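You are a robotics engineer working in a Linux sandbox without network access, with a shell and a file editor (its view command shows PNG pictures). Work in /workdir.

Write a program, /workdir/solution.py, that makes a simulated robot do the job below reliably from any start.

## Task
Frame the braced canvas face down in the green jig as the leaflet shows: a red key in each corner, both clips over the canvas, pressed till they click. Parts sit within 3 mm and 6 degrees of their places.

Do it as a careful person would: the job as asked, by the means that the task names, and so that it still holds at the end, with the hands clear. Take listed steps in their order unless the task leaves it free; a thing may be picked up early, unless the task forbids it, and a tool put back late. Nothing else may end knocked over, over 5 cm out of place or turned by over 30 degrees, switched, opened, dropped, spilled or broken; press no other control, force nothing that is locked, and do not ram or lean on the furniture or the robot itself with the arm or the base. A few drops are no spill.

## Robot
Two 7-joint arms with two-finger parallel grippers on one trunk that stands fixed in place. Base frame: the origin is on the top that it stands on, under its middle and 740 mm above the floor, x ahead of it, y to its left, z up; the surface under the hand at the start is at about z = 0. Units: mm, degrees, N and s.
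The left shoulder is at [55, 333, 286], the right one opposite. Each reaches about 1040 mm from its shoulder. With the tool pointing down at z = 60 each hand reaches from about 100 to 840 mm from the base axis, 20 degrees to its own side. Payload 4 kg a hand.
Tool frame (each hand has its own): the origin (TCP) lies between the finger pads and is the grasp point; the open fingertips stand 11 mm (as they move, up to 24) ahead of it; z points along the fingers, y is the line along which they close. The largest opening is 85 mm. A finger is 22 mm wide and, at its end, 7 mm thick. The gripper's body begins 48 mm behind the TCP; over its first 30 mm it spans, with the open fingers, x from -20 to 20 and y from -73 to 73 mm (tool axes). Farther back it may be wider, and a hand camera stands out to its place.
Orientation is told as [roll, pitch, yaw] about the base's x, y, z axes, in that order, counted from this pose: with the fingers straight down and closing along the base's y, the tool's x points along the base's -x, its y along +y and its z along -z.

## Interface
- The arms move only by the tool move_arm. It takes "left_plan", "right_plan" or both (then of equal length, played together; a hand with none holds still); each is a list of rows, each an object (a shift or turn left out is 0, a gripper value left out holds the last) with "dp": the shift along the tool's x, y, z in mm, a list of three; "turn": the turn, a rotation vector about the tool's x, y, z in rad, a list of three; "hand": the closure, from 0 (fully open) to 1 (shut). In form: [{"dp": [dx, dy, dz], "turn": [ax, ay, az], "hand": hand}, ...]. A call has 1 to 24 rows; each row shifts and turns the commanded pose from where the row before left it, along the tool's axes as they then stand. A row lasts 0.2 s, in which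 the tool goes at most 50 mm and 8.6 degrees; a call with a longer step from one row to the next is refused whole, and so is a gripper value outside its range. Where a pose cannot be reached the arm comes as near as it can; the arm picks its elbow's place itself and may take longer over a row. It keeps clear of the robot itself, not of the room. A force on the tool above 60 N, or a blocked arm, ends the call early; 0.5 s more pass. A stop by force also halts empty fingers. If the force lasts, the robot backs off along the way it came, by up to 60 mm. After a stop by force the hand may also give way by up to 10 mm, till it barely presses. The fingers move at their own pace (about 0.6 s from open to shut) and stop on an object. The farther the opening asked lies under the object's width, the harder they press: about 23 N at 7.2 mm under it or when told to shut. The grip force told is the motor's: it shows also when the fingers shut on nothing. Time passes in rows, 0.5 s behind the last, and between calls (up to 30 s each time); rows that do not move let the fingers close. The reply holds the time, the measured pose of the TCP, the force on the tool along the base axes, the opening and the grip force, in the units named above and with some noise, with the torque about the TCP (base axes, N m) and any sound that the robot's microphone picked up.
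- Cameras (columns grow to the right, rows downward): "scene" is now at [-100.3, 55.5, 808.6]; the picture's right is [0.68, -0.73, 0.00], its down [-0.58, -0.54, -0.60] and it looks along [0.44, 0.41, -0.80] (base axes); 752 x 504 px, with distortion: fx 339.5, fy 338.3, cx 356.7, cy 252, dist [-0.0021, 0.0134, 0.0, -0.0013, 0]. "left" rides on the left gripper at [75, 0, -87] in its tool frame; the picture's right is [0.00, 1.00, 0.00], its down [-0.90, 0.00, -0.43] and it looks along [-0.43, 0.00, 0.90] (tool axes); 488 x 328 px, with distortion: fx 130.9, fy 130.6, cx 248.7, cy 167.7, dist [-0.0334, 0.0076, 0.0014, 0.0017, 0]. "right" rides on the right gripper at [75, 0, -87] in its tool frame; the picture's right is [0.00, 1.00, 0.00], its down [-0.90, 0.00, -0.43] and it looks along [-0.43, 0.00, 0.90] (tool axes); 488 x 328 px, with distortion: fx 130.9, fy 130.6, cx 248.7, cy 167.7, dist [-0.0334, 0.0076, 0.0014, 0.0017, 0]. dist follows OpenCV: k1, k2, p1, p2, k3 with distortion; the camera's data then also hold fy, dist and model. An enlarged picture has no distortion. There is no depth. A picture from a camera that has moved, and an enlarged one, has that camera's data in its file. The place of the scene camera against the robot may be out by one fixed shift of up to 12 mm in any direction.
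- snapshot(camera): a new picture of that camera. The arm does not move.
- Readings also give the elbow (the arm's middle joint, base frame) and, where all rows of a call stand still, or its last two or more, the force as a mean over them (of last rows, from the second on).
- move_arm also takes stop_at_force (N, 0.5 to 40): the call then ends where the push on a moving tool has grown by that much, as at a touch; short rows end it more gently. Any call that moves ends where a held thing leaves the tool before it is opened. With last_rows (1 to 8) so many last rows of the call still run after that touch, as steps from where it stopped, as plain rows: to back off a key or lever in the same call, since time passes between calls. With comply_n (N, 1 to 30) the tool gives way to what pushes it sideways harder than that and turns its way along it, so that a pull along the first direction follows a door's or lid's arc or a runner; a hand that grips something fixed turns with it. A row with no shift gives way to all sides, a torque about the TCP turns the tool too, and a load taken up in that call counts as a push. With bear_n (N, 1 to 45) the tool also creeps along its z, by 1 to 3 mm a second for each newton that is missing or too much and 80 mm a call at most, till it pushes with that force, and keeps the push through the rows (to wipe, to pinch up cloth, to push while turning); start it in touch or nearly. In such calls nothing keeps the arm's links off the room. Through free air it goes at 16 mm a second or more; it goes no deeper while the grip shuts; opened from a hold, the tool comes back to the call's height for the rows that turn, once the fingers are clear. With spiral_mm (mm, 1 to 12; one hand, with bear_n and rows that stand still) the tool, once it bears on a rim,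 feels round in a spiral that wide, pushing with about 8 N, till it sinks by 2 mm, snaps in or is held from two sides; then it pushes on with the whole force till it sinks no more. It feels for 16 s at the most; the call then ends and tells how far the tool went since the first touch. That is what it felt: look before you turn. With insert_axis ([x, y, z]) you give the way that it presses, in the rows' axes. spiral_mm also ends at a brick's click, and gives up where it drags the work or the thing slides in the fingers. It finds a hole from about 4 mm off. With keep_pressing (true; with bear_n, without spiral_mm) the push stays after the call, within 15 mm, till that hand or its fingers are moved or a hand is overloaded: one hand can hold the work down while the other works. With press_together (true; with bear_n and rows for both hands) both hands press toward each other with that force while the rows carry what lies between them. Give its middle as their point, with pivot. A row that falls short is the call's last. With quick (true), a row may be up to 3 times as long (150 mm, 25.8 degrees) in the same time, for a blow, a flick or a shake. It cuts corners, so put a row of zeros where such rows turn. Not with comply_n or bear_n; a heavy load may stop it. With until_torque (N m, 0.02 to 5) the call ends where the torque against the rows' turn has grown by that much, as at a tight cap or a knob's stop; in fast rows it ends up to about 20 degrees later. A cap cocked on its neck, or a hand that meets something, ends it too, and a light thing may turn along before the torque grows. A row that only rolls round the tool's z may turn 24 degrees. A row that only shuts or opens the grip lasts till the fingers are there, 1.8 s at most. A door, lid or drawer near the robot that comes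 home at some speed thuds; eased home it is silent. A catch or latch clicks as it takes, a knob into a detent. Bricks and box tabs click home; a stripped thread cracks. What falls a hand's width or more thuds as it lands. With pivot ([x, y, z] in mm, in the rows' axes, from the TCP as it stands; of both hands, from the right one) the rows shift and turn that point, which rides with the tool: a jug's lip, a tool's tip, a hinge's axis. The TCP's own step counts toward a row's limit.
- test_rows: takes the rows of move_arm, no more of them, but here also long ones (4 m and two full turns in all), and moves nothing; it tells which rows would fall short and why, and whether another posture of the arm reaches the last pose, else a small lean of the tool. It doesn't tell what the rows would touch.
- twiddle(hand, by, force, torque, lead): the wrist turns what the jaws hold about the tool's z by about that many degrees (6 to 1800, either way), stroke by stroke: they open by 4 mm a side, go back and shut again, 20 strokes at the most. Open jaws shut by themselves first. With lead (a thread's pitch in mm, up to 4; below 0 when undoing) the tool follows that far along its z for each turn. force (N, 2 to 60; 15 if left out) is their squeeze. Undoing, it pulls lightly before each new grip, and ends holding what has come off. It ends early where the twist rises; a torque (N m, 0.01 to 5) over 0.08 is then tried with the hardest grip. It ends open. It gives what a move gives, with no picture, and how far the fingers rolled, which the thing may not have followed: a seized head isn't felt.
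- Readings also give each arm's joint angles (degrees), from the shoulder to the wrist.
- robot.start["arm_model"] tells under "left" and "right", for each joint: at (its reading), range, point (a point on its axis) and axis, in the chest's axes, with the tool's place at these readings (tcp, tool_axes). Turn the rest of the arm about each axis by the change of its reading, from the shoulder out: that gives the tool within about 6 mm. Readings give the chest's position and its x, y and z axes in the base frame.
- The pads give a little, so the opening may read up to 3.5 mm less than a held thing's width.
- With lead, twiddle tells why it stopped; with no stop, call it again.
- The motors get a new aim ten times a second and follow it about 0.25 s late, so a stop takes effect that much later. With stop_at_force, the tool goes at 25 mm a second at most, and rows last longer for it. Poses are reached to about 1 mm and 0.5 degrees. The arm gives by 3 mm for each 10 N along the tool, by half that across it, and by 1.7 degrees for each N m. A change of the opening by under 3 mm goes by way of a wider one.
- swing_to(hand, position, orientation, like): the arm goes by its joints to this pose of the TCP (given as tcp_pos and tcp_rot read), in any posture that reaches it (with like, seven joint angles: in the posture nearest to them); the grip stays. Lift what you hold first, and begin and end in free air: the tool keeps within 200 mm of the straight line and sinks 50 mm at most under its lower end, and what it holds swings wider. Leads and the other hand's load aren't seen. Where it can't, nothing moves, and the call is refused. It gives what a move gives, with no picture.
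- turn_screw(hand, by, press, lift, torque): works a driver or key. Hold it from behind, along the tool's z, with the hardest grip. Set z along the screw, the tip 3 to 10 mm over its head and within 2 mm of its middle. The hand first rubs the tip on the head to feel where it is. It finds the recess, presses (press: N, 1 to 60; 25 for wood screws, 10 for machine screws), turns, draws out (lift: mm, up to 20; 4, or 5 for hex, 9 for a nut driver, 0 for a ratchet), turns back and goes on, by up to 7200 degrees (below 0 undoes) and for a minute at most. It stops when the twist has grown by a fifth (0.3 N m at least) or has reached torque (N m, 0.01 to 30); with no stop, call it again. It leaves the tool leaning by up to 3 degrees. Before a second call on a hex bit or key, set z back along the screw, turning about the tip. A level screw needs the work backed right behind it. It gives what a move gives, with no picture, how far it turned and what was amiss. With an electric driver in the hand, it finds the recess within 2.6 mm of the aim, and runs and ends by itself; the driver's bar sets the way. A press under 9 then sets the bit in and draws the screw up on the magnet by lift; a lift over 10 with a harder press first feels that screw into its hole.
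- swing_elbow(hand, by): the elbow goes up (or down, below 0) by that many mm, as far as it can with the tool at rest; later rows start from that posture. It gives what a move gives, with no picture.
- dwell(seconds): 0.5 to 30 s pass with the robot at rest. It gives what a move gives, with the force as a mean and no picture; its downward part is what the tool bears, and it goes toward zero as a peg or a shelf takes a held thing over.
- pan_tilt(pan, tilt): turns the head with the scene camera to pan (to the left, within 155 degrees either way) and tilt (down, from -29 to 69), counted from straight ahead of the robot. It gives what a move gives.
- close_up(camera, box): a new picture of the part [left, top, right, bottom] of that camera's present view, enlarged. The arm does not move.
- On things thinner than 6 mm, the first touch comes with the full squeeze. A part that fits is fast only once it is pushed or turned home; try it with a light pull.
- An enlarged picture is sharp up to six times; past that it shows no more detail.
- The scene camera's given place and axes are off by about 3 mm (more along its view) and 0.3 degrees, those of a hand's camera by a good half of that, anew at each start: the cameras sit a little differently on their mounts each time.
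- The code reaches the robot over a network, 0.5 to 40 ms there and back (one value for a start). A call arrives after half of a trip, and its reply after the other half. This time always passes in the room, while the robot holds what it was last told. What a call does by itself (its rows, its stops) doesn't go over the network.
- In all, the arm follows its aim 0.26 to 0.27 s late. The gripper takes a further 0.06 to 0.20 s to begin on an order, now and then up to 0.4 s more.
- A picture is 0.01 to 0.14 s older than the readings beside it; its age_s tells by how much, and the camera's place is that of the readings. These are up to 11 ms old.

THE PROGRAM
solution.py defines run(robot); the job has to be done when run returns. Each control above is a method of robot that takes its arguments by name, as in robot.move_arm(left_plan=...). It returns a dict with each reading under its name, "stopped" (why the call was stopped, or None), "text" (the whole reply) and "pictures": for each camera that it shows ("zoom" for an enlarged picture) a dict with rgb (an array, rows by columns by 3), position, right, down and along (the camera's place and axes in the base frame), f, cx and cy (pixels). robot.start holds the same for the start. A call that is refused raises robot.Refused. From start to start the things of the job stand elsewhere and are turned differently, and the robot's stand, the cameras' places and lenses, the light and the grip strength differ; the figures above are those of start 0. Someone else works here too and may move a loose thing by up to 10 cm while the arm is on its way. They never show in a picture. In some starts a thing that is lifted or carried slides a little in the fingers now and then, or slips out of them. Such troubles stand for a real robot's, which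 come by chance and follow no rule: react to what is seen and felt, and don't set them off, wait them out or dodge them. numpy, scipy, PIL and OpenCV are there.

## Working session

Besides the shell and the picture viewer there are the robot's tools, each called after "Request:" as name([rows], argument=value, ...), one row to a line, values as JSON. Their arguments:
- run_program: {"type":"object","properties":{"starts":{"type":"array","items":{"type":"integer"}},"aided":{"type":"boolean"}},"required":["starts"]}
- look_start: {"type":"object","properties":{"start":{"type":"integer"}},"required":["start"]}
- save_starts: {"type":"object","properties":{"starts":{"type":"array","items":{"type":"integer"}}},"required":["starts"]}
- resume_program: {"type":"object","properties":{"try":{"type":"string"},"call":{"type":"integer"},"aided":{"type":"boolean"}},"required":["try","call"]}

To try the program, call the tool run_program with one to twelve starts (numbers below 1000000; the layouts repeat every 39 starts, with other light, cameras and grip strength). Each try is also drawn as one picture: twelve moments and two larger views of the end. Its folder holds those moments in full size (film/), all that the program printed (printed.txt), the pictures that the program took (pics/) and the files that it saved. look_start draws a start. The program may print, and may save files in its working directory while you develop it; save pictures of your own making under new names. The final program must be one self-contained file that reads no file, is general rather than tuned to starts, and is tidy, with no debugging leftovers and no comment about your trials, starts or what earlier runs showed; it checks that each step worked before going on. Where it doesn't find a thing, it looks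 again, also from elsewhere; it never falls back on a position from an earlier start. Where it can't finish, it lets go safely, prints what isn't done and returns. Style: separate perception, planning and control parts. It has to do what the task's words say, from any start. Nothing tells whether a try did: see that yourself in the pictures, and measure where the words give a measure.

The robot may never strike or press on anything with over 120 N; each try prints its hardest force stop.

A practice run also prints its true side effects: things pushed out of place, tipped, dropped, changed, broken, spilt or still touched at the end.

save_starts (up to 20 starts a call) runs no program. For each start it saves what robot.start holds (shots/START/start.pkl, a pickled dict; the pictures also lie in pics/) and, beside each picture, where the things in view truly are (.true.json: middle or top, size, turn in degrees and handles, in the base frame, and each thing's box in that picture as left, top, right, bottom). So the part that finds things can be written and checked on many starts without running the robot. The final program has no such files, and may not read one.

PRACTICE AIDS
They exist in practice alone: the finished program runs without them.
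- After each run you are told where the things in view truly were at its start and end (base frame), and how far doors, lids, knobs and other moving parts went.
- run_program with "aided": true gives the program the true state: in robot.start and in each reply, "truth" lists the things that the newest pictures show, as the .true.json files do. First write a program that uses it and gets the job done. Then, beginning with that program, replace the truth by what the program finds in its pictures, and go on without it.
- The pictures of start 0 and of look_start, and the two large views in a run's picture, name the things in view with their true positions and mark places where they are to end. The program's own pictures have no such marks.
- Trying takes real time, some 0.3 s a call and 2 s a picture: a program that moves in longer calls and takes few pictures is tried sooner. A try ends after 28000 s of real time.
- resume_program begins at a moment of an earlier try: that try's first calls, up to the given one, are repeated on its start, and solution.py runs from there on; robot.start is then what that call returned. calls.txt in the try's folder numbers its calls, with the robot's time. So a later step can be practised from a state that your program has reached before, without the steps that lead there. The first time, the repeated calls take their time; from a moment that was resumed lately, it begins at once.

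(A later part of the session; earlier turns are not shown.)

```bash
cd /workdir; cat src/40_recognition.py src/50_kinematics.py
```

```text
# ======================================================================================
# Perception, part 4: finding the room and the parts in pictures
# ======================================================================================

GOOD_FIT = 0.5      # how well a thing's edges have to agree with the pictures
FAIR_FIT = 0.34     # and how well those of each of its details
LIKELY_FIT = 0.65   # above which a candidate is looked at before anything else
PLAIN_FIT = 0.75    # above which there is no need to try other shapes
LEDGES = (BOARD_TOP, BOARD_TOP + LIP_HEIGHT + CLOTH, BOARD_TOP + BLOCK_HEIGHT, FRAME_TOP)     # where a part may land

# The table's borders: direction from the jig, the stretch in which each is sought, and how far along it.
BORDERS = (("left", np.pi, 480, 800, (-350, 300)), ("back", np.pi / 2, 380, 600, (-580, 800)),
           ("front", -np.pi / 2, 200, 700, (-600, 600)))


def guess_jig(view):
    """What looks most like the jig in a wide view of the head camera, its y axis pointing away from the robot."""
    (_, pose), = Chart(np.eye(4), (-100, -700), (900, 900), 4).matches(JIG, [view], 1)
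    return pose if pose[:3, 1] @ place_of(pose) > 0 else pose @ flat(0, 0, 0, np.pi)


def find_jig(guess, views):
    """The jig's pose; its height tells by how much that of the camera is out."""
    fit = locate(JIG, guess, views, 10, 4 * DEG, height=12) if views else None
    return fit.pose if fit and fit.score > GOOD_FIT else None


def find_leaflet(jig, view):
    """The leaflet, which stands behind the jig."""
    fit = locate(STANDING_LEAFLET, jig @ flat(0, 190), [view], 160, 20 * DEG)
    in_sight = view.sees(apply(fit.pose, STANDING_LEAFLET.skin)).mean()
    return fit.pose if fit.score > GOOD_FIT and in_sight > 0.55 else None


def find_border(jig, views, heading, nearest, farthest, along):
    """How far from the jig, in a direction, the table ends at a wall or an edge; None if that is not in sight."""
    chart = Chart(jig @ flat(0, 0, 0, heading - np.pi / 2), (along[0], nearest), (along[1], farthest), 4)
    edges = chart.edges(views, "any", 0, 1.0)
    seen = edges != 0
    strength = (-edges.real * seen).sum(1) / (seen.sum(1) + 20)
    return nearest + 4 * int(strength.argmax()) if strength.max() > 0.15 else None


def candidates(world, kind, views, points, fallen):
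    """(shape, pose), the likeliest first, where the views suggest a part that is not known yet.

    A part that may have fallen is also sought toppled, and on top of the other things.
    """
    upright, found = SHAPES[kind], []
    cell, count, most, sag = (1.5, 100, 30, 4) if upright.small else (3, 40, 10, 14)
    layers = [(world.chart_over(points, upright.radius + 20, cell), 0.0)]
    if fallen and norm(points - place_of(world.jig)).min() < JIG.radius + upright.radius:
        layers += [(world.chart_over(JIG.corners_at(world.jig), 2 * upright.radius, cell), z) for z in LEDGES]
    for shape in LIES[kind] if fallen else [upright]:
        options = []
        for chart, z in layers:
            for score, pose in chart.matches(shape, views, count // 5 if z else count, z):
                for rest in rests(world, shape, pose, fallen) if score > (0.18 if shape.small else 0.28) else ():
                    if abs(rest[2, 3] - z) < sag and world.has_room(shape, rest) and not world.has_twin(kind, rest):
                        options += rated(world, shape, rest, views, score)
        found += sorted(options, key=lambda option: -option[0])[:most if shape is upright else most // 2]
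    return [(shape, pose) for _, shape, pose in sorted(found, key=lambda option: -option[0])]


def rated(world, shape, pose, views, score):
    """A list with (rating, shape, pose) for a match in a chart, or an empty one if it has the wrong colour."""
    if shape.small:
        fit = refine(shape, pose, views, world.things(near=place_of(pose), within=shape.radius + 40), reach=4)
        return [(evidence(fit, views), shape, fit.pose)]
    if shape.cue == "gold" and gold_share(world, shape, pose, views) < 0.3:
        return []
    return [(score - 0.08 * is_astray(shape, pose), shape, pose)]


def rests(world, shape, pose, fallen):
    """How a part that is seen at a level pose may lie: on the table or, if it may have fallen, on other things."""
    on_things = [rest for rest in ([settled(shape, pose, world.things())] if fallen else []) if rest[2, 3] > 0]
    return on_things if pose[2, 3] else [pose] + on_things


def fit_near(shape, pose, views, others, reach):
    """The best fit near a pose. A part that lies level keeps its height, whatever the camera's may be out by."""
    tilted = pose[2, 2] < np.cos(0.5 * DEG)
    fit = locate(shape, pose, views, reach, shape.period / 2 if shape.small else reach / shape.radius, others,
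                 height=0 if shape.small else 2, tilt=0.06 * tilted)
    return fit if tilted else replace(fit, pose=levelled(fit.pose, pose[2, 3]))


def suggested(shape, pose, views, others):
    """The fit of a candidate, if the views make a closer look at it worth while."""
    if shape.small:
        fit = refine(shape, pose, views, others, reach=4)
        red = shape.cue == "red" and colour_match(shape, fit.pose, views) > 0.8
        return fit if red or evidence(fit, views) > 0.38 else None
    fit = fit_near(shape, pose, views, others, 16)
    return fit if fit.score > 0.45 and min(fit.detail_scores, default=1) > 0.25 else None


def is_sound(fit):
    """Whether the pictures bear out a fit, and each of its details that is in sight."""
    return len(fit.points) > 12 and fit.score > GOOD_FIT and min(fit.detail_scores, default=1) > FAIR_FIT


def is_plain(fit):
    return fit.score > PLAIN_FIT and min(fit.detail_scores, default=0) > LIKELY_FIT


def is_telling(world, fit):
    """Whether enough of a part is in sight to tell its kind. One end of a moulding does if the others are known."""
    if len(fit.detail_scores) >= min(len(fit.shape.details), 3):
        return True
    return fit.shape.cue == "gold" and is_plain(fit) and not all(map(world.missing, MOULDINGS))


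def merit(fit):
    """A fit's score, with credit for a moulding's pockets: little else tells it from one that lies on its back."""
    if fit.shape.small:
        return fit.whole_score
    has_pockets = any(fit.shape is SHAPES[kind] for kind in MOULDINGS)
    return fit.score + 0.4 * has_pockets * np.mean(fit.detail_scores or [FAIR_FIT])


def fits_at_rest(shape, pose, views, others, reach):
    """Fits of a small part near a pose, at heights at which the things under it let it lie, or leaning on them."""
    fit = fit_near(shape, pose, views, others, reach)
    rest = settled(shape, fit.pose, others)
    distance, angle = gap_between(rest, fit.pose)
    fits = [fit] if distance < 5 else []
    if distance > 1 or angle > 3 * DEG:
        fits.append(fit_near(shape, rest, views, others, 8))
    if rest[2, 3] > 1 and fits[-1].whole_score > 0.4:
        leaning = refine(shape, fits[-1].pose, views, others, ALL_MOVES, (5, 5, 4, 0.2, 0.2, 0.1), reach=16)
        fits += [leaning] if leaning.whole_score > fits[-1].whole_score + 0.08 else []
    return fits


def best_fit(shapes, pose, views, others, reach):
    """The best fit near the pose of a part that has one of some shapes, of which the first is the likeliest."""
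    fits = []
    for shape in shapes:
        if shape.small and len(shapes) > 1:
            fits += fits_at_rest(shape, pose, views, others, reach)
        else:
            one_way = shape.small or shape is shapes[0] and shape in SHAPES.values()
            fits += [fit_near(shape, pose @ flat(0, 0, 0, yaw), views, others, reach)
                     for yaw in ((0,) if one_way else (0, np.pi))]
        if len(fits) == 1 and is_plain(fits[0]):
            break
    return max(fits, key=lambda fit: merit(fit) + 0.03 * (fit.shape is shapes[0]))


def recognise(shapes, pose, views, others=(), reach=8.0):
    """That fit, if the views bear it out."""
    fit = best_fit(shapes, pose, views, others, reach) if views else None
    return fit if fit and is_sound(fit) else None


def colours_at(points, views, others=()):
    """The colours at those of the points that are in sight."""
    return np.vstack([np.zeros((0, 3))] + [view.colours(points)[view.sees(points, 0, others)] for view in views])


def colour_match(shape, pose, views):
    """From 0 to 1: how much of a key is red, or how much of a clip is grey and darker than what lies around it."""
    body = colours_at(apply(pose, shape.core), views) + 4
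    if shape.cue == "red":
        return is_red(body).sum() / (len(body) + 1)
    ground = colours_at(apply(pose, shape.halo), views, [solid.grown(2) for solid in shape.solids_at(pose)]) + 4
    grey = body[body.max(1) < 1.55 * body.min(1)]
    return (1.06 * grey.sum(1)[:, None] < ground.sum(1)).sum() / (len(body) * len(ground) + 1)


def evidence(fit, views):
    """How much speaks for a small part. Glare may take away its colour, so plain edges make up for that."""
    return (fit.whole_score + fit.crosswise_score) / 2 + 0.25 * colour_match(fit.shape, fit.pose, views)


def is_red(colours):
    """Red, or pink with glare; not gold, brown or grey."""
    r, g, b = np.moveaxis(colours, -1, 0)
    return r - g > np.maximum(0.13 * r, 3 * (g - b))


def is_gold(colours, white):
    """Gold, or as bright with glare as the picture gets."""
    r, g, b = colours.T
    return (g - b > 0.25 * (g + b + 8)) & (r > g) | (r > 0.93 * white[0]) & (g > 0.93 * white[1])


def gold_share(world, shape, pose, views, itself=None):
    """How much of a moulding's core looks gold, leaving out where known parts lie before or behind it."""
    line = [(x * shape.radius, y, 0) for x in np.linspace(-0.7, 0.7, 15) for y in (-5, 5)]
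    core = apply(pose, shape.solids[0].corners.mean(0) + line)
    known = [solid for part in world.parts if part is not itself and gap_between(part.pose, pose)[0] < 2.5 * shape.radius
             for solid in part.solids()]
    gold = []
    for view in views:
        seen = core[view.sees(core)]
        for solid in known if len(seen) else ():
            seen = seen[~solid.hides(2 * seen - view.eye, view.eye)]
        gold += list(is_gold(view.colours(seen), view.white)) if len(seen) else []
    return sum(gold) / (len(gold) + 2)


def shows_key(seat, views):
    """Whether there is red in both pockets of a key's place, and none about them."""
    def red_share(outline):
        red = is_red(colours_at(apply(seat, at_height(outline, KEY_HEIGHT)), views))
        return red.mean() if len(red) > len(outline) / 3 else np.nan
    wings = [red_share(circle(2, x, corners=12)) for x in (-6, 6)]
    return all(share > 0.5 for share in wings) and red_share(circle(1) * (15, 10)) < 0.12


def is_mirage(world, fit, views, itself=None):
    """Whether a fit only borrows its looks: from other things, or from a key that sits in its place.

    The less a part is expected, the more it takes to believe in it.
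    """
    shape, pose = fit.shape, fit.pose
    if shape.cue == "gold":
        as_known = itself and itself.shape is shape and is_plain(fit)
        return not as_known and gold_share(world, shape, pose, views, itself) < 0.6
    if shape.small and (fit.score + 0.25 * colour_match(shape, pose, views) < 0.6 if itself
                        else evidence(fit, views) < (0.66 if is_astray(shape, pose) else 0.57)):
        return True
    return shape.cue == "red" and any(norm(key.pose[:2, 3] - pose[:2, 3]) < 14 and shows_key(key.pose, views)
                                      for key in world.fitted("key"))


def fit_in_hand(load, tool, views):
    """Where a held part is; it may have slid down between the pads, and a clip may have rolled on its knob."""
    shape, pose = load.part.shape, tool @ load.in_tool
    rolls = shape is SHAPES["clip"]
    twists = np.vstack([in_axes(tool, ALL_MOVES[:5]), in_axes(pose if rolls else tool, ALL_MOVES[5:])])
    slack = (0.7, 0.4, 1.0, 0.01, 0.01, 0.3 if rolls else 0.01)
    fits = [refine(shape, shifted(pose, -slide * UP) @ flat(0, 0, 0, roll * DEG), views, (), twists, slack, reach=9)
            for slide in (0, 5, 8, 11) for roll in ((0, -5, 5, -10, 10, -15, 15, -21, 21) if rolls else (0,))]
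    return max(fits, key=lambda fit: fit.score + 0.07 * (fit is fits[0]))


# ======================================================================================
# Planning, part 1: the arms' kinematics and bodies
# ======================================================================================

TOOL_DOWN = np.diag([-1.0, 1.0, -1.0, 1.0])     # fingers straight down, closing along y
TURN_WEIGHT = 300.0                             # mm that count as much as one radian

# Balls that cover an arm: the joint whose frame carries it (7 is the tool), its place, its radius.
ARM_BALLS = np.array(
    [(1, 0, y, z, 50) for y, z in ((-40, 0), (40, 0), (-28, 70), (28, 70))] + [(1, 0, 0, 140, 56)]
    + [(2, 0, 0, z, 52) for z in (0, 70)] + [(2, 0, y, 140, 48) for y in (-22, 22)]
    + [(3, 0, y, 0, 50) for y in (-32, 32)]
    + [(3, 0, 0, 70, 58), (3, 0, 0, 140, 46), (4, 0, 0, 0, 42), (4, 0, 0, 55, 46)]
    + [(5, 0, y, 0, 42) for y in (-22, 22)] + [(5, 0, 0, 55, 48), (6, 0, 0, 0, 42)]
    + [(7, 0, 0, -160, 46), (7, 55, 0, -155, 36), (7, 0, 0, -110, 46), (7, 72, 0, -100, 32)]
    + [(7, 0, y, -62, 36) for y in (-38, 0, 38)], float)
SHOULDER, ELBOW, FOREARM, HAND, PALM = 2, 9, 11, 19, 23     # where these end or begin among the balls
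CAMERA_MOUNT = camera_pose({"position": (75, 0, -87), "right": (0, 1, 0),
                            "down": (-0.9024, 0, -0.431), "along": (-0.431, 0, 0.9024)})

# What carries the head: a drum, a plate and a pole; and all that with the head itself.
STAND = Balls.joined([Balls.along((0, 0, 10), (0, 0, 50), 54), Balls.along((18, 0, 95), (-110, 0, 95), 42),
                      Balls.along((0, 0, 100), (-130, 0, 660), 24)])
MAST = Balls.joined([STAND, Balls([(-145, 0, 780)], 110)])


def tool_pose(position, roll_pitch_yaw):
    """The pose that a reading of the robot tells."""
    return rigid(position, Rotation.from_euler("xyz", roll_pitch_yaw, degrees=True).as_rotvec()) @ TOOL_DOWN


def roll_pitch_yaw(pose):
    return Rotation.from_matrix((pose @ TOOL_DOWN)[:3, :3]).as_euler("xyz", degrees=True).tolist()


def spins(axis, angles):
    """A stack of rotations about y (axis 1) or z (axis 2)."""
    i, j = (2, 0) if axis == 1 else (0, 1)
    turns = np.zeros((len(angles), 3, 3))
    turns[:, axis, axis] = 1
    turns[:, i, i] = turns[:, j, j] = np.cos(angles)
    turns[:, j, i] = np.sin(angles)
    turns[:, i, j] = -turns[:, j, i]
    return turns


class Chain:
    """One arm. With all joints at zero it stands upright, its axes along z and y in turn."""

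    def __init__(self, model, chest):
        pose, points, axes = rigid(chest), [], []
        for axis, point, reading in zip(unit(np.array(model["axis"])), np.array(model["point"]), model["at"]):
            points.append(apply(pose, point))
            axes.append(pose[:3, :3] @ axis)
            pose = pose @ rigid(point, -reading * DEG * axis) @ rigid(-point)
        self.points = np.vstack(points + [apply(pose, model["tcp"])])
        self.signs = np.round(np.sum(axes, 1))
        self.tool_axes = np.round(pose[:3, :3] @ np.transpose(model["tool_axes"]))
        self.low, self.high = np.transpose(model["range"]) * DEG
        self.shoulder = np.r_[self.points[0, :2], self.points[1, 2]]
        self.upper, self.fore, self.hand = np.diff(self.points[[1, 3, 5, 7], 2])
        self.refused = []       # tool poses that the robot would not go to

    def frames(self, postures):
        """The poses of the seven joints and of the tool, for each posture."""
        postures = np.atleast_2d(postures) * self.signs
        frames = np.tile(np.eye(4), (len(postures), 8, 1, 1))
        turn, place = np.eye(3), self.points[0]
        for j in range(7):
            turn = turn @ spins(2 - j % 2, postures[:, j])
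            frames[:, j, :3, :3], frames[:, j, :3, 3] = turn, place
            place = place + turn @ (self.points[j + 1] - self.points[j])
        frames[:, 7, :3, :3], frames[:, 7, :3, 3] = turn @ self.tool_axes, place
        return frames

    def tools(self, postures):
        return self.frames(postures)[:, 7]

    def settle(self, postures, poses, rounds=4):
        """The nearest postures that give the tool poses, and how far each one misses."""
        for last in range(rounds, -1, -1):
            frames = self.frames(postures)
            tools = frames[:, 7]
            turn = Rotation.from_matrix(poses[..., :3, :3] @ tools[:, :3, :3].transpose(0, 2, 1))
            miss = np.c_[poses[..., :3, 3] - tools[:, :3, 3], TURN_WEIGHT * turn.as_rotvec()]
            if not last:
                return postures, norm(miss)
            axes = np.stack([frames[:, j, :3, 2 - j % 2] * self.signs[j] for j in range(7)], 1)
            levers = tools[:, None, :3, 3] - frames[:, :7, :3, 3]
            rates = np.concatenate([np.cross(axes, levers), TURN_WEIGHT * axes], 2)
            gain = np.linalg.solve(rates.transpose(0, 2, 1) @ rates + 4 * np.eye(6), miss[..., None])
            postures = postures + (rates @ gain)[..., 0].clip(-0.4, 0.4)

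    def within_range(self, postures, margin=2 * DEG):
        return np.all((postures > self.low + margin) & (postures < self.high - margin), -1)

    def postures(self, pose, rolls=np.arange(-75, 76, 15) * DEG):
        """Postures that give the tool pose, for several rolls of the upper arm."""
        wrist = place_of(pose) - self.hand * pose[:3, 2] - self.shoulder
        cosine = (wrist @ wrist - self.upper ** 2 - self.fore ** 2) / (2 * self.upper * self.fore)
        if not np.cos(self.high[3]) < cosine < 0.995:
            return np.zeros((0, 7))
        out = self.fore * np.sqrt(1 - cosine ** 2)
        rolls = rolls[np.abs(out * np.sin(rolls)) < 0.95 * norm(wrist[:2])]
        aside = out * np.sin(rolls)
        ahead = np.sqrt(wrist[:2] @ wrist[:2] - aside ** 2)
        arm = [np.arctan2(wrist[1], wrist[0]) - np.arctan2(aside, ahead),
               np.arctan2(ahead, wrist[2]) - np.arctan2(out * np.cos(rolls), self.upper + self.fore * cosine),
               rolls, np.full(len(rolls), np.arccos(cosine))]
        forearm = spins(2, arm[0]) @ spins(1, arm[1]) @ spins(2, arm[2]) @ spins(1, arm[3])
        rest = forearm.transpose(0, 2, 1) @ pose[:3, :3] @ self.tool_axes.T
        guesses = np.column_stack(arm + [np.arctan2(rest[:, 1, 2], rest[:, 0, 2]), np.arccos(rest[:, 2, 2].clip(-1, 1)),
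                                         np.arctan2(rest[:, 2, 1], -rest[:, 2, 0])])
        postures, miss = self.settle(guesses * self.signs, pose, 3)
        postures = wrap(postures)
        return postures[(miss < 1) & self.within_range(postures)]

    def balls(self, postures, in_tool=np.zeros((0, 4))):
        """Centres (posture, ball, 3) and radii of the arm's balls and of further ones that the tool carries."""
        table = np.vstack([ARM_BALLS, np.c_[np.full(len(in_tool), 7), in_tool]])
        frames = self.frames(postures)[:, table[:, 0].astype(int)]
        return np.einsum("nbij,bj->nbi", frames[..., :3, :3], table[:, 1:4]) + frames[..., :3, 3], table[:, 4]

    def column(self):
        """The part of the arm that stays in place."""
        return Balls.along(self.shoulder * [1, 1, 0], self.shoulder - [0, 0, 40], 50)

    def is_refused(self, pose):
        return any(np.all(np.less(gap_between(pose, other), (6, 8 * DEG))) for other in self.refused)

    def body(self, posture, opening=FULL_OPENING, with_hand=True):
        centres, radii = self.balls(posture, finger_balls(opening))
        end = None if with_hand else HAND
        return Balls.joined([Balls(centres[0, :end], radii[:end]), self.column()])


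def finger_balls(opening):
    inner = opening / 2
    return np.array([(0, s * y, z, radius) for s in (-1, 1) for y, z, radius in
                     ((inner + 12, -25, 25), (inner + 6, fingertip(opening) - 13, 14))])
```

```bash
cd /workdir; sed -n 1,330p src/60_planning.py
```

```text
# ======================================================================================
# Planning, part 2: free postures, and routes between them
# ======================================================================================

HOVER = 75.0            # how high over the table a part's underside is carried
LOOSE_HEIGHT = MOULDING_HEIGHT + PIN_HEIGHT
LINK_SLACK, HAND_SLACK = 20.0, 6.0
SWING_SLACK = 18.0      # how much further the hand and its load keep from the furniture on their way
SIGHT_LINE = unit(np.array([0, -0.2, 1]))      # in a hand camera's axes: clear of the fingers


@dataclass
class Load:
    """A part in the fingers."""
    part: Part
    grasp: "Grasp"
    in_tool: np.ndarray     # the part's pose in the tool frame, as last measured
    goal: "Goal"
    tries: int = 2          # how often it may still be offered to a place before it has to be taken anew


class Space:
    """The room that one arm has, with its fingers at an opening and with what they hold."""

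    def __init__(self, world, chain, other_arm, opening=50.0, load=None):
        self.chain, self.load = chain, load
        self.furniture = world.furniture()
        self.bodies = Balls.joined([MAST, other_arm])
        self.floor = world.height() + 8
        self.jig = Solid(prism(rectangle(*np.outer(BOARD_HALF, (-1, 1)).ravel()), 0, self.floor)).moved(world.jig)
        self.in_tool = finger_balls(opening)
        if load:
            points = np.vstack([solid.points(30) for solid in load.part.shape.solids_at(load.in_tool)])
            self.in_tool = np.vstack([self.in_tool, np.c_[points, np.zeros(len(points))]])

    def clearance(self, postures, at_work=False):
        """How much room each posture has to spare; at work, the fingers may go in among the things."""
        centres, radii = self.chain.balls(postures, self.in_tool)
        room = self.bodies.distance(centres)
        room[:, FOREARM:] = np.minimum(room[:, FOREARM:], self.chain.column().distance(centres[:, FOREARM:]))
        to_furniture = np.min([body.distance(centres) for body in self.furniture], 0)
        if at_work:
            room = np.min([room, centres[..., 2] - LOOSE_HEIGHT, self.jig.distance(centres)], 0)
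            room[:, PALM:] = np.inf
        else:
            room = np.minimum(room, centres[..., 2] - self.floor)
            to_furniture[:, HAND:] -= SWING_SLACK
        room = np.minimum(room, to_furniture)
        upper_arm = norm(centres[:, HAND:, None] - centres[:, None, :ELBOW]) - radii[:ELBOW]
        room[:, HAND:] = np.minimum(room[:, HAND:], upper_arm.min(2))
        slack = np.where(np.arange(len(radii)) < HAND, LINK_SLACK, HAND_SLACK)
        return (room - radii - slack)[:, SHOULDER:].min(1)

    def is_free(self, postures):
        return self.chain.within_range(postures, 4 * DEG) & (self.clearance(postures) > 0)

    def strain(self, postures, room):
        """A cost for being cramped, near a joint's limit or stretched out."""
        to_limit = np.minimum(postures - self.chain.low, self.chain.high - postures).min(1)
        return (np.maximum(1 - room / 25, 0) + np.maximum(1 - to_limit / (10 * DEG), 0)
                + 2 * np.maximum(1 - postures[:, 3] / (35 * DEG), 0) + 0.4 * np.abs(postures[:, [2, 4]]).max(1))

    def stances(self, pose, lift=0.0, onward=()):
        """Free postures `lift` above a tool pose, and their costs. From them the tool can go down and shift onward."""
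        hover = shifted(pose, lift * UP)
        above = self.chain.postures(hover) if pose[2, 2] < -0.4 and not self.chain.is_refused(hover) else []
        if not len(above):
            return np.zeros((0, 7)), np.zeros(0)
        postures, room, good = above, self.clearance(above, True), True
        for target in [pose] + [shifted(pose, shift) for shift in onward]:
            postures, miss = self.chain.settle(postures, target)
            room = np.minimum(room, self.clearance(postures, True))
            good = good & (room > 0) & (miss < 1) & self.chain.within_range(postures, 3 * DEG)
        return above[good], np.maximum(self.strain(above, room), self.strain(postures, room))[good]

    def upright(self, tools):
        """Where the top of the load, or the back of the empty hand, points."""
        return tools[:, :3, :3] @ (self.load.in_tool[:3, 2] if self.load else -UP)

    def passable(self, start, end, gently):
        """Whether the joints can go evenly from one posture to the other; gently is level and low."""
        path = np.linspace(start, end, int(np.abs(end - start).max() / (2.5 * DEG)) + 3)
        tools = self.chain.tools(path)
        places = tools[:, :3, 3]
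        chord = places[-1] - places[0]
        share = ((places - places[0]) @ chord / max(chord @ chord, 1)).clip(0, 1)
        heights, lean = places[:, 2], np.arccos(self.upright(tools)[:, 2].clip(-1, 1))
        if norm(places - places[0] - share[:, None] * chord).max() > 160 or heights.min() < min(heights[[0, -1]]) - 35:
            return False
        if gently and (heights.max() > max(heights[[0, -1]]) + 30 or lean.max() > max(lean[[0, -1]]) + 12 * DEG):
            return False
        room = self.clearance(path)
        leaving = [room[i] + 0.15 * norm(places - places[i]) for i in (0, -1)]
        return np.all(room > np.minimum(np.min(leaving, 0), 0) - 3)

    def waypoints(self, start, end, count, gently, random):
        """Free postures scattered about the way between two others, many of them upright."""
        share, spread = random.uniform(0.05, 0.95, (count, 1)), random.uniform(0, 0.8, (count, 1)) ** 2
        scattered = start + share * (end - start) + spread * random.normal(size=(count, 7))
        tools = self.chain.tools(scattered)
        up = self.upright(tools)
        righting = unit(np.cross(up, UP)) * np.arccos(up[:, 2:].clip(-1, 1))
        tools[:, :3, :3] = Rotation.from_rotvec(righting).as_matrix() @ tools[:, :3, :3]
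        heights = self.chain.tools(np.array([start, end]))[:, 2, 3]
        tools[:, 2, 3] = np.interp(share[:, 0], (0, 1), heights) + (20 if gently else 350) * random.uniform(size=count) ** 3
        postures, miss = self.chain.settle(scattered, tools, 6)
        postures = np.vstack([postures[miss < 30], scattered[:0 if gently else count // 2]])
        return postures[self.is_free(postures)]

    def route(self, start, end, known, random, detour=False):
        """The postures to swing through, perhaps some known ones, and at last `end`; None if there is no way."""
        for gently, count, known_count in ((bool(self.load), 120, 0), (bool(self.load), 300, 8), (False, 300, 8)):
            if not detour and self.passable(start, end, gently):
                return [end]
            between = self.waypoints(start, end, count, gently, random)
            way = self.shortest_way(np.vstack([start, end, between, *known[:known_count]]), gently)
            if way:
                return way
        return self.explore(start, end, random)

    def shortest_way(self, nodes, gently):
        """The way from the first of some postures to the second, through at least one of the others."""
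        lengths, free = cdist(nodes, nodes, "chebyshev") + 0.1 * cdist(nodes, nodes) + 0.3, set()
        lengths[0, 1] = lengths[1, 0] = np.inf
        for _ in range(500):
            _, onward = dijkstra(lengths, indices=1, return_predecessors=True)
            if onward[0] < 0:
                break
            way = [0]
            while way[-1] != 1:
                way.append(onward[way[-1]])
            for leg in set(zip(way, way[1:])) - free:
                if self.passable(*nodes[list(leg)], gently):
                    free.add(leg)
                else:
                    lengths[leg] = lengths[leg[::-1]] = np.inf
            if free.issuperset(zip(way, way[1:])):
                return list(nodes[way[1:]])
        return None

    def explore(self, start, end, random):
        """Finds a way through a tight spot by growing trees of short swings from both ends till they meet."""
        trees = [[start]], [[end]]
        for turn in range(3000):
            own, other = trees[turn % 2], trees[1 - turn % 2]
            target = start + random.uniform() * (end - start) + random.normal(0, 0.9, 7)
            branch = own[norm(np.array([way[-1] for way in own]) - target).argmin()]
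            step = branch[-1] + random.uniform(0.1, 0.8) * unit(target - branch[-1])
            if self.is_free(step) and self.passable(branch[-1], step, False):
                own.append(branch + [step])
                back = other[norm(np.array([way[-1] for way in other]) - step).argmin()]
                if self.passable(step, back[-1], False):
                    way = own[-1] + back[::-1]
                    return self.shortened(way[::-1] if turn % 2 else way)
        return None

    def shortened(self, way):
        """Those postures after the first of a free way that cannot be skipped."""
        if len(way) == 1:
            return []
        last = max(i for i in range(1, len(way)) if i == 1 or self.passable(way[0], way[i], False))
        return [way[last]] + self.shortened(way[last:])


def travel(starts, ends):
    """The cost of going from each of some postures to each of some others."""
    return 0.4 * cdist(np.atleast_2d(starts), np.atleast_2d(ends), "chebyshev")


def resting_posture(world, chain, other_chain):
    """Upright, with the hand high up and turned away from the other arm as far as the walls allow."""
    outward = -np.sign(chain.shoulder[1])
    postures = np.array([(outward * swing, -8, 0, 62, 0, 100, 0) for swing in (40, 25, 10, -5, -20, -35, -50)]) * DEG
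    room = Space(world, chain, other_chain.column()).clearance(postures)
    return postures[np.argmax(np.minimum(room, 30))]


# ======================================================================================
# Planning, part 3: grasps, transfers and places to look from
# ======================================================================================

@dataclass
class Grip:
    """How a shape is taken."""
    lows: list          # (height of the fingertips over the part's underside, cost)
    top: float          # up to where the pads touch it
    ways: list          # (turn of the hand against the part in degrees, width between the pads, cost)
    offsets: list       # (along the pads, cost)
    tilt: float = 0.0   # of the hand toward the part's +y, in degrees; the other measures are tilted with it
    aside: float = 0.0  # of the hand along that y
    roll: float = 0.0   # how far a toppled moulding is then turned toward its -y side, in degrees


def either_way(*offsets):
    return [(0, 0)] + [(sign * offset, cost) for offset, cost in offsets for sign in (-1, 1)]


def across(width, cost=0.0):
    return [(yaw, width, cost) for yaw in (0, 180)]


def lengthwise(width, cost=0.0):
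    return [(yaw, width, cost) for yaw in (-90, 90)]


def rolling_grip(shape, tilt, depth, roll):
    """Across, and only `depth` down the sides, so that the lower finger stays off the table when the hand turns."""
    _, y, z = apply(rigid(turn=(tilt * DEG, 0, 0)), np.vstack([solid.corners for solid in shape.solids[:2]])).T
    low = min(z[side * y > (side * y).max() - 0.5].max() for side in (-1, 1)) - depth
    return Grip([(low, 0)], z.max(), across(np.ptp(y)), ALONG_MOULDING, tilt, (y.min() + y.max()) / 2, roll)


ALONG_MOULDING = either_way((22, 0.8), (44, 2.3))
MOULDING_GRIP = Grip([(9.5, 0), (BOARD_TOP + 3, 2.75)], MOULDING_HEIGHT, across(MOULDING_WIDTH), ALONG_MOULDING)
KNOB = 2 * CLIP_RADIUS
TO_CAMERA = [(-4, 0), (2, 1)]       # offsets that keep the pads off the table when a part is turned up
RISKY = 20.0                        # the cost of a grasp that is only tried when nothing else is left
GRIPS = {
    SHAPES["long moulding"]: MOULDING_GRIP,
    SHAPES["short moulding"]: MOULDING_GRIP,
    **{shape: rolling_grip(shape, *way) for shape, way in zip(
        ROLLED["long moulding"] + ROLLED["short moulding"],
        ((0, 11, 50), (0, 5.5, 43), (30, 6.5, 50), (24.3, 11, 70), (0, 11, 50), (15, 5.5, 61), (24.3, 11, 70)))},
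    SHAPES["canvas"]: Grip([(5, 0)], CANVAS_HEIGHT, lengthwise(BRACE_WIDTH), either_way((15, 0.5))),
    SHAPES["key"]: Grip([(4.8, 0), (10, RISKY)], KEY_HEIGHT, lengthwise(2 * KEY[0]) + across(2 * KEY[1], 2.5),
                        either_way((6, 4))),
    KEY_ON_SIDE: Grip([(3, 0)], 2 * KEY[1], across(2 * KEY[0]) + lengthwise(KEY_HEIGHT, 1), TO_CAMERA),
    KEY_ON_END: Grip([(3, 0)], 2 * KEY[0], across(2 * KEY[1]) + lengthwise(KEY_HEIGHT, 1), TO_CAMERA),
    SHAPES["clip"]: Grip([(5.5, 0)], CLIP_HEIGHT, [(yaw - 90, KNOB, abs(yaw) / 120) for yaw in range(-150, 181, 30)],
                         either_way((6, 4))),
    **{shape: Grip([(3, 0), (9.5, 2)], CLIP_HEIGHT, across(KNOB), TO_CAMERA) for shape in CLIPS_ON_TOP},
    **{shape: Grip([(3, 0), (5.5, 2)], KNOB, across(KNOB) + lengthwise(CLIP_HEIGHT, 2), either_way((8.5, 0), (11, 1)))
       for shape in CLIPS_ON_SIDE}}
LEANS = (0, 12, -12, 24, -24, 36, -36, 48, 60)      # above 0 the camera is on the upper side
RIGHTING = 72 * DEG     # how far a toppled key or clip is turned; it falls the rest of the way
SWEEP = 45.0            # how far the opening hand draws a rolled moulding on, so that it trips over
TURNING_HEIGHT = 14.0   # how far over the table such turns end
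FINGER_MARGIN = 2.5
COLUMN_LIMITS = (59.5, 54.0)    # how near the robot lets the pads, and the rest of a gripper, come to a column's axis
RELEASE_PLAY = 8.0      # how much wider than the part the fingers open to let go of it


@dataclass(eq=False)
class Grasp:
    tool: np.ndarray    # the tool's pose in the part's frame
    width: float        # of the part between the pads; 0 if the closed fingers only press on it
    opening: float      # on the way down
    cost: float


@dataclass(eq=False)
class Goal:
    pose: np.ndarray
    place: int = None   # None for a free spot on the table


@dataclass
class Transfer:
    cost: float
    side: str
    part: Part
    grasp: Grasp
    posture: np.ndarray     # hovering over the part
    goal: Goal


def pads_over(turned, opening, low, top):
    """The tool pose whose pads reach down to `low`, with what they cover below `top` about the z axis."""
    x, z = np.meshgrid(np.linspace(-PAD_HALF_WIDTH, PAD_HALF_WIDTH, 23), fingertip(opening) - np.arange(PAD_LENGTH))
    pad = apply(turned, np.c_[x.ravel(), np.zeros(x.size), z.ravel()])
    rise = low - pad[:, 2].min()
    x, y, _ = pad[pad[:, 2] + rise <= top].mean(0)
    return shifted(turned, (-x, -y, rise))


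def leaning(yaw, lean):
    """The hand, turned about the vertical and leaning about its closing line, in degrees."""
    return flat(0, 0, 0, yaw * DEG) @ TOOL_DOWN @ rigid(turn=(0, lean * DEG, 0))


@lru_cache(maxsize=None)
def grasps(shape):
    """All grasps of a shape, the best first."""
    grip, found = GRIPS[shape], []
    for (yaw, width, way_cost), (offset, offset_cost), (low, low_cost), lean in itertools.product(
            grip.ways, grip.offsets, grip.lows, LEANS):
        tool = shifted(pads_over(leaning(yaw, lean), width, low, grip.top), offset * flat(0, 0, 0, yaw * DEG)[:3, 0])
        tool = rigid(turn=(-grip.tilt * DEG, 0, 0)) @ shifted(tool, (0, grip.aside, 0))
        cost = way_cost + offset_cost + low_cost + (abs(lean) / 15) ** 1.5
        found += [Grasp(tool, width, width + 18, cost), Grasp(tool, width, width + 9, cost + 0.5)]
    return sorted(found, key=lambda grasp: grasp.cost)


@lru_cache(maxsize=None)
def touches(shape):
    """Ways to set the closed fingers on top of a shape, a little above it; beside the pin, if it has one."""
    height = max(solid.corners[:, 2].max() for solid in shape.solids[:2]) + FINGER_MARGIN + 0.5
    spots = (-25, 25) if shape is SHAPES["long moulding"] else (0,)
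    found = []
    for x, yaw, lean, aside in itertools.product(spots, range(0, 360, 15), LEANS, (0, -4, 4)):
        tool = shifted(pads_over(leaning(yaw, lean), 0, height, height + 0.5), (x, 0, 0)) @ flat(0, aside)
        found.append(Grasp(tool, 0, 0, abs(lean) / 12 + abs(aside) / 2))
    return sorted(found, key=lambda grasp: grasp.cost)


@lru_cache(maxsize=None)
def footprint(shape):
    """Points over the table that a part takes up with the fingers, and with the hand if that is to roll it over."""
    corners = shape.corners_at(np.eye(4))
    bodies = [Solid(corners), Solid(prism(circle(grasps(shape)[0].opening / 2 + 12, corners=8), 0, 1))]
    if GRIPS[shape].roll:
        bodies += [Solid(np.vstack([corners, corners - (0, SWEEP + 15, 0)])), Solid(prism(rectangle(-60, 60, -190, 0), 0, 1))]
    points = np.vstack([body.points(6) for body in bodies]) * (1, 1, 0)
    return points[np.unique(np.round(points / 12), axis=0, return_index=True)[1]]


def is_on_edge(part, pose):
    """Whether this is the pose in which a toppled moulding is held to be tripped over."""
    return part.rolled and pose[2, 1] > 0.6


def sweep_from(pose):
    """The level shift that trips it over."""
    return -SWEEP * levelled(pose, 0)[:3, 1]


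@lru_cache(maxsize=None)
def gripper_skin(opening):
```

```bash
cd /workdir; sed -n 331,560p src/60_planning.py; cat src/70_control.py
```

```text
    return np.vstack([solid.points(5) for solid in gripper_solids(opening)])


def finger_room(tool, opening, bodies, height=40.0):
    """The least distance from the gripper, up to a height over the TCP, to the bodies."""
    points = apply(tool, gripper_skin(opening))
    points = points[points[:, 2] < tool[2, 3] + height]
    return min([body.distance(points).min(initial=np.inf) for body in bodies], default=np.inf)


def held_pose(part, grasp, tool):
    """A part's pose in the tool frame once the pads have squared it up and centred it."""
    x, _, z = apply(inverse(tool), place_of(part.pose))
    pose = inverse(grasp.tool)
    pose[[0, 2], 3] = x, z
    return pose


def lift_from(pose):
    return max(HOVER - pose[2, 3], 45.0)


class Planner:
    """Chooses what an arm is to do. While one arm works, the other is at rest."""

    def __init__(self, world, chains):
        self.world, self.chains = world, chains
        self.random = np.random.default_rng(0)

    def other_chain(self, side):
        return next(chain for name, chain in self.chains.items() if name != side)

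    def rest(self, side):
        return resting_posture(self.world, self.chains[side], self.other_chain(side))

    def space(self, side):
        other = self.other_chain(side)
        return Space(self.world, self.chains[side], other.body(resting_posture(self.world, other, self.chains[side])))

    def targets(self, part):
        """Where a part is wanted: in an open place or, if it is toppled, where it can be set up again."""
        turns = part.shape.like_turns
        if not part.toppled:
            return [Goal(self.world.seat(part.kind, place) @ turn, place)
                    for place in self.world.open_places(part.kind) for turn in turns]
        tilt = rigid(turn=(GRIPS[part.shape].roll * DEG, 0, 0) if part.rolled else (0, -RIGHTING, 0))
        tilt = shifted(tilt, (TURNING_HEIGHT - part.shape.corners_at(tilt)[:, 2].min()) * UP)
        if part.rolled:
            return [Goal(spot @ tilt) for spot in self.handiest(self.free_spots(part, 5), np.s_[:60:3])]
        spots = np.array([flat(x, y) for x, y in np.unique(self.free_spots(part, 45)[:, :2, 3], axis=0)])
        return [Goal(spot @ flat(0, 0, 0, yaw * DEG) @ tilt @ turn)
                for spot in self.handiest(spots, np.s_[:6:5]) for yaw in range(0, 360, 45) for turn in turns]

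    def handiest(self, poses, ranks):
        """For each arm, the poses of these ranks when sorted by how easy they are to work at."""
        places = poses.reshape(-1, 4, 4)[:, :2, 3]
        costs = [np.abs(norm(places - chain.shoulder[:2]) - 560) + 0.3 * norm(places - self.world.jig[:2, 3])
                 for chain in self.chains.values()]
        return [poses[i] for cost in costs for i in np.argsort(cost)[ranks]]

    def fingers_fit(self, part, pose, tool, opening):
        """Whether the open fingers would have room around the part, if it lay at the pose."""
        point = place_of(pose @ tool)
        bodies = self.world.things(part, point, 110) + part.shape.solids_at(pose) + [TABLE]
        return finger_room(pose @ tool, opening, bodies) > FINGER_MARGIN and all(
            self.is_clear(shifted(pose @ tool, lift * UP), opening) for lift in (0, lift_from(pose)))

    def is_clear(self, tool, opening):
        """Whether the gripper keeps off the leaflet and the robot's fixed parts."""
        near = [body for body in self.world.fixtures() if body.distance(place_of(tool)) < 130]
        skin, axes = gripper_skin(opening), [chain.shoulder[:2] for chain in self.chains.values()]
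        limits = np.where(skin[:, 2] > fingertip(opening) - PAD_LENGTH, *COLUMN_LIMITS)
        return (np.all(cdist(axes, apply(tool, skin)[:, :2]) > limits)
                and finger_room(tool, opening, near, np.inf) > FINGER_MARGIN)

    def stances(self, space, part, pose, tool, opening):
        onward = [sweep_from(pose) - TURNING_HEIGHT * UP] if is_on_edge(part, pose) else []
        postures, costs = space.stances(pose @ tool, lift_from(pose), onward)
        fit = len(postures) and self.fingers_fit(part, pose, tool, opening)
        return (postures, costs) if fit else (postures[:0], costs[:0])

    def deliveries(self, space, part, grasp, goals):
        """(goal, postures over it, their costs) for the goals that a part can be brought to in a grasp."""
        options = []
        for goal in goals:
            sinks = POCKET_DEPTH * (part.kind == "key" and goal.place is not None)      # further than the fingers go
            options.append((goal, *self.stances(space, part, shifted(goal.pose, sinks * UP), grasp.tool,
                                                grasp.width + RELEASE_PLAY)))
        return [option for option in options if len(option[1])]

    def direct(self, parts, goals, starts, choices, limit=np.inf):
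        """The cheapest way to take one of the parts to one of the goals, in one of the grasps to choose from.

        `starts` holds, for each arm that may do it, its posture and the cost of calling on it.
        """
        best, spaces = None, {side: self.space(side) for side in starts}
        for grasp, side in itertools.product(choices, starts) if goals else ():
            if grasp.cost > min(limit, best.grasp.cost + 1.2 if best else np.inf):
                break
            posture, first_cost = starts[side]
            picks = [(part, *self.stances(spaces[side], part, part.pose, grasp.tool, grasp.opening)) for part in parts]
            picks = [pick for pick in picks if len(pick[1])]
            puts = self.deliveries(spaces[side], picks[0][0], grasp, goals) if picks else []
            for (part, hovers, costs), (goal, overs, put_costs) in itertools.product(picks, puts):
                totals = (first_cost + grasp.cost + part.wear + costs + travel(posture, hovers)[0]
                          + (travel(hovers, overs) + put_costs).min(1))
                if best is None or totals.min() < best.cost:
                    best = Transfer(totals.min(), side, part, grasp, hovers[totals.argmin()], goal)
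        return best

    def room_for(self, part, poses, outline):
        """For each of some poses of a part at one height, the room between an outline of it and all else."""
        world = self.world
        outlines = (outline * [1, 1, 0] + 3 * UP) @ poses[:, :3, :3].transpose(0, 2, 1) + poses[:, None, :3, 3]
        things = [solid for solid in world.things(part) if solid.corners[:, 2].max() > poses[0, 2, 3] + 1]
        room = [body.distance(outlines) for body in things + world.furniture() + world.fixtures()]
        return np.min(room + [apply(inverse(world.jig), outlines)[..., 1] - world.front - 20], 0).min(1)

    def free_spots(self, part, room=12):
        """Poses on the table with room around them for the part and the fingers."""
        world = self.world
        spots = itertools.product(np.arange(world.left + 100, OWN_RIGHT - part.shape.radius, 40),
                                  np.arange(world.front + 80, world.back - 100, 40),
                                  np.arange(0, part.shape.period, np.pi / 4))
        poses = np.array([world.jig @ flat(x, y, 0, yaw) for x, y, yaw in spots])
        for stride in (9, 1):
            poses = poses[self.room_for(part, poses, footprint(part.shape)[::stride]) > room] if len(poses) else poses
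        return poses

    def drag_goals(self, part, reach, play):
        """Spots, `reach` away, to which a part can be drawn untouched, and where the fingers have `play` around it."""
        spaces, spare, found = [self.space(side) for side in self.chains], min(reach / 4, play - 8), []
        choices = [grasp for grasp in grasps(part.shape) if grasp.opening < grasp.width + 12][:80]
        for shift in at_height(circle(reach, corners=16), 0):
            way = np.array([shifted(part.pose, share * shift) for share in np.linspace(0, 1, 5 + reach // 10)])
            room = self.room_for(part, way, part.shape.skin)
            if room.min() > min(room[0], spare, 4) - 0.5 and room[-1] > spare and any(
                    len(self.stances(space, part, way[-1], grasp.tool, grasp.width + play)[0])
                    for grasp in choices for space in spaces):
                found.append((room[-1], Goal(way[-1])))
        return [goal for _, goal in sorted(found, key=lambda option: -option[0])[:4]]

    def finishers(self, part, targets, count=4):
        """The best (grasp, side) in which a part can be brought to one of its targets."""
        spaces = {side: self.space(side) for side in self.chains}
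        return list(itertools.islice(((grasp, side) for grasp, side in itertools.product(grasps(part.shape), spaces)
                                      if self.deliveries(spaces[side], part, grasp, targets)), count))

    def staging_goals(self, part, first, finishers, count=8):
        """Free spots in reach of the first arm at which the part can be taken in a finishing grasp."""
        spaces = {side: self.space(side) for side in self.chains}

        def awkwardness(pose):
            sides = {first, finishers[0][1]}
            return (max(abs(norm(pose[:2, 3] - self.chains[side].shoulder[:2]) - 460) for side in sides)
                    + 0.15 * norm(place_of(pose) - place_of(self.world.jig)))
        spots = sorted(self.free_spots(part), key=awkwardness)[:200]
        good = (Goal(pose) for pose in spots if any(
            len(self.stances(spaces[side], part, pose, grasp.tool, grasp.opening)[0]) for grasp, side in finishers))
        return list(itertools.islice(good, count))

    def transfer(self, parts, starts):
        """What to do next with one of some like parts: take it to a target or to a handier spot, or draw it free."""
        def cheapest(options):
            return min(filter(None, options), key=lambda option: option.cost, default=None)

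        def staging(choices):
            return cheapest(self.direct([part], self.staging_goals(part, side, finishers), {side: start}, choices)
                            for part, (side, start) in itertools.product(parts, starts.items()))

        def dragging(play):
            options = (cheapest(self.direct([part], self.drag_goals(part, reach, play), starts, touches(shape))
                                for part in parts) for reach in (45, 28, 80, 15, 160))
            return next(filter(None, options), None)

        shape, targets = parts[0].shape, self.targets(parts[0])
        finishers = self.finishers(parts[0], targets)
        if not finishers:
            return None
        safe, risky = ([grasp for grasp in grasps(shape) if (grasp.cost >= RISKY) == wanted] for wanted in (False, True))
        return (self.direct(parts, targets, starts, safe, max(4.0, finishers[-1][0].cost + 0.1))
                or staging(safe)
                or self.direct(parts, targets, starts, safe)
                or dragging(23) or dragging(10)
                or staging(risky))

    def goals_for(self, side, load):
        """Lists of goals for a held part, the most wanted first."""
        part = load.part
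        targets = self.targets(part)
        if load.goal:
            yield [goal for goal in [load.goal] if load.tries or goal.place is None]
            yield targets if load.tries else []
        finishers = self.finishers(part, targets)
        yield self.staging_goals(part, side, finishers, 20) if finishers else []
        yield [Goal(pose) for pose in self.random.permutation(self.free_spots(part))[:150]]

    def delivery(self, side, load, posture):
        """Where to bring a held part, and the posture over that goal; None if there is nowhere."""
        for goals in self.goals_for(side, load):
            options = [(cost, goal, over)
                       for goal, overs, costs in self.deliveries(self.space(side), load.part, load.grasp, goals)
                       for over, cost in zip(overs, costs + travel(posture, overs)[0])]
            if options:
                return min(options, key=lambda option: option[0])[1:]
        return None

    def lookouts(self, side, points, distance, posture):
        """(cost, posture, yaw) from which a hand's camera looks at the points, the cheapest first."""
        space, points, found = self.space(side), np.atleast_2d(points), []
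        for yaw, lean in itertools.product(range(-180, 180, 30), (0, 20, -20, -35)):
            tool = leaning(yaw, lean)
            tool = shifted(tool, points.mean(0) - apply(tool @ CAMERA_MOUNT, distance * SIGHT_LINE))
            postures, costs = space.stances(tool)
            free = space.clearance(postures) > 8 if len(postures) else []
            if any(free):
                costs = costs[free] + travel(posture, postures[free])[0]
                best, eye = postures[free][costs.argmin()], place_of(tool @ CAMERA_MOUNT)
                bodies = self.world.fixtures() + [space.bodies, space.chain.body(best, with_hand=False)]
                hidden = np.any([body.hides(points + 5 * UP, eye) for body in bodies], 0).mean()
                found += [(costs.min() + abs(lean) / 30 + 8 * hidden, best, yaw * DEG)] if hidden < 0.8 else []
        return sorted(found, key=lambda lookout: lookout[0])


# ======================================================================================
# Control, part 1: the arms
# ======================================================================================

ROWS_PER_CALL = 24
ROW_TURN = 7 * DEG


class Blocked(Trouble):
    """The arm met something that it should not have."""


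class NoWay(Trouble):
    """There is no way to a posture, or the robot would not go it."""


class Rig:
    """The robot, with its latest readings."""

    def __init__(self, robot):
        self.robot = robot
        self.reading = robot.start
        self.arms = [Arm(self, side) for side in ("left", "right")]

    def call(self, control, **arguments):
        try:
            reply = getattr(self.robot, control)(**arguments)
        except self.robot.Refused as refusal:
            raise NoWay(f"{control} was refused: {refusal}") from None
        if "left_tcp_pos" in reply:
            self.reading = reply
        return reply

    def arm(self, side):
        return next(arm for arm in self.arms if arm.side == side)

    def other(self, arm):
        return self.arms[arm is self.arms[0]]


class Arm:
    """Moves one arm, and keeps track of the pose that it was last told to hold."""

    def __init__(self, rig, side):
        self.rig, self.side = rig, side
        self.chain = Chain(rig.reading["arm_model"][side], rig.reading["chest position"])
        self.aim = self.pose
        self.load = None
        self.heard_click = False

    def read(self, name):
        return self.rig.reading[f"{self.side}_{name}"]

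    @property
    def pose(self):
        return tool_pose(self.read("tcp_pos"), self.read("tcp_rot"))

    @property
    def posture(self):
        return np.array(self.read("joint angles")) * DEG

    @property
    def opening(self):
        return float(np.clip(self.read("grip_width"), 0, FULL_OPENING))

    @property
    def downward(self):
        """Straight down, in the tool's axes."""
        return (-UP @ self.aim[:3, :3]).tolist()

    def body(self, with_hand=True):
        return self.chain.body(self.posture, self.opening, with_hand)

    def holds(self):
        return self.opening > 5

    def tool_for(self, pose):
        """The tool pose that gives the held part this pose."""
        return pose @ inverse(self.load.in_tool)

    def swing(self, posture, pose=None):
        """Goes by the joints, which also ends more exactly than rows do."""
        pose = self.chain.tools(posture)[0] if pose is None else pose
        reply = self.rig.call("swing_to", hand=self.side, position=place_of(pose).tolist(),
                              orientation=roll_pitch_yaw(pose), like=(posture / DEG).tolist())
        self.aim = self.pose if reply["stopped"] else pose
        if reply["stopped"]:
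            raise Blocked(reply["stopped"])

    def raise_elbow(self):
        """Brings the elbow up as far as it goes; the hand stays where it is."""
        with suppress(NoWay):
            self.rig.call("swing_elbow", hand=self.side, by=200)

    def trim(self, pose):
        """Goes the last few millimetres to a pose as exactly as the arm can."""
        for _ in range(2):
            self.swing(self.chain.settle(self.posture[None], pose)[0][0], pose)
            distance, angle = gap_between(self.pose, pose)
            if distance < 0.6 and angle < 0.3 * DEG:
                break

    def play(self, rows, **options):
        reply = self.rig.call("move_arm", **{f"{self.side}_plan": rows}, **options)
        self.heard_click |= bool(re.search(r"heard:.*(snap|click)", reply["text"]))
        return reply["stopped"]

    def line(self, pose, step=20.0, touch=None, rest=1, **options):
        """Goes straight to the pose, or till it pushes with `touch` newtons; tells whether it touched."""
        start, change = self.aim, inverse(self.aim) @ pose
        shift, turn = place_of(change), turn_of(change)
        count = int(np.ceil(max(norm(shift) / step, norm(turn) / ROW_TURN, 1)))
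        rows = [{"dp": (shift @ rigid(turn=turn * i / count)[:3, :3] / count).tolist(), "turn": (turn / count).tolist()}
                for i in range(count)] + [{}] * rest
        options.update({"stop_at_force": touch} if touch else {})
        for first in range(0, len(rows), ROWS_PER_CALL):
            stopped = self.play(rows[first:first + ROWS_PER_CALL], **options)
            if stopped and "as much as was asked" in stopped:
                share = apply(inverse(start), place_of(self.pose)) @ shift / max(shift @ shift, 1e-6)
                self.aim = start @ rigid(share * shift, np.clip(share, 0, 1) * turn)
                return True
            if stopped:
                self.aim = self.pose
                raise Blocked(stopped)
        self.aim = pose
        return False

    def spiral(self, force, width):
        """Bears straight down and feels round in a spiral till the tool sinks."""
        stopped = self.play([{}], bear_n=force, spiral_mm=width, insert_axis=self.downward)
        self.aim = self.pose
        if stopped and not self.holds():
            raise Blocked(stopped)

    def sweep(self, shift, width):
        """Shifts briskly, and opens the fingers to a width just after setting off."""
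        rows = [{"dp": (shift @ self.aim[:3, :3] / 4).tolist()} for _ in range(4)] + [{}]
        rows[1]["hand"] = float(1 - width / FULL_OPENING)
        stopped = self.play(rows)
        self.aim = self.pose if stopped else shifted(self.aim, shift)
        if stopped:
            raise Blocked(stopped)

    def rise(self, by, step=15.0):
        self.line(shifted(self.aim, by * UP), step)

    def open_to(self, width):
        if abs(self.opening - width) > 1.5:
            self.play([{"hand": float(np.clip(1 - width / FULL_OPENING, 0, 1))}])

    def grip(self):
        self.play([{"hand": 1.0}, {}])
        return self.opening
```

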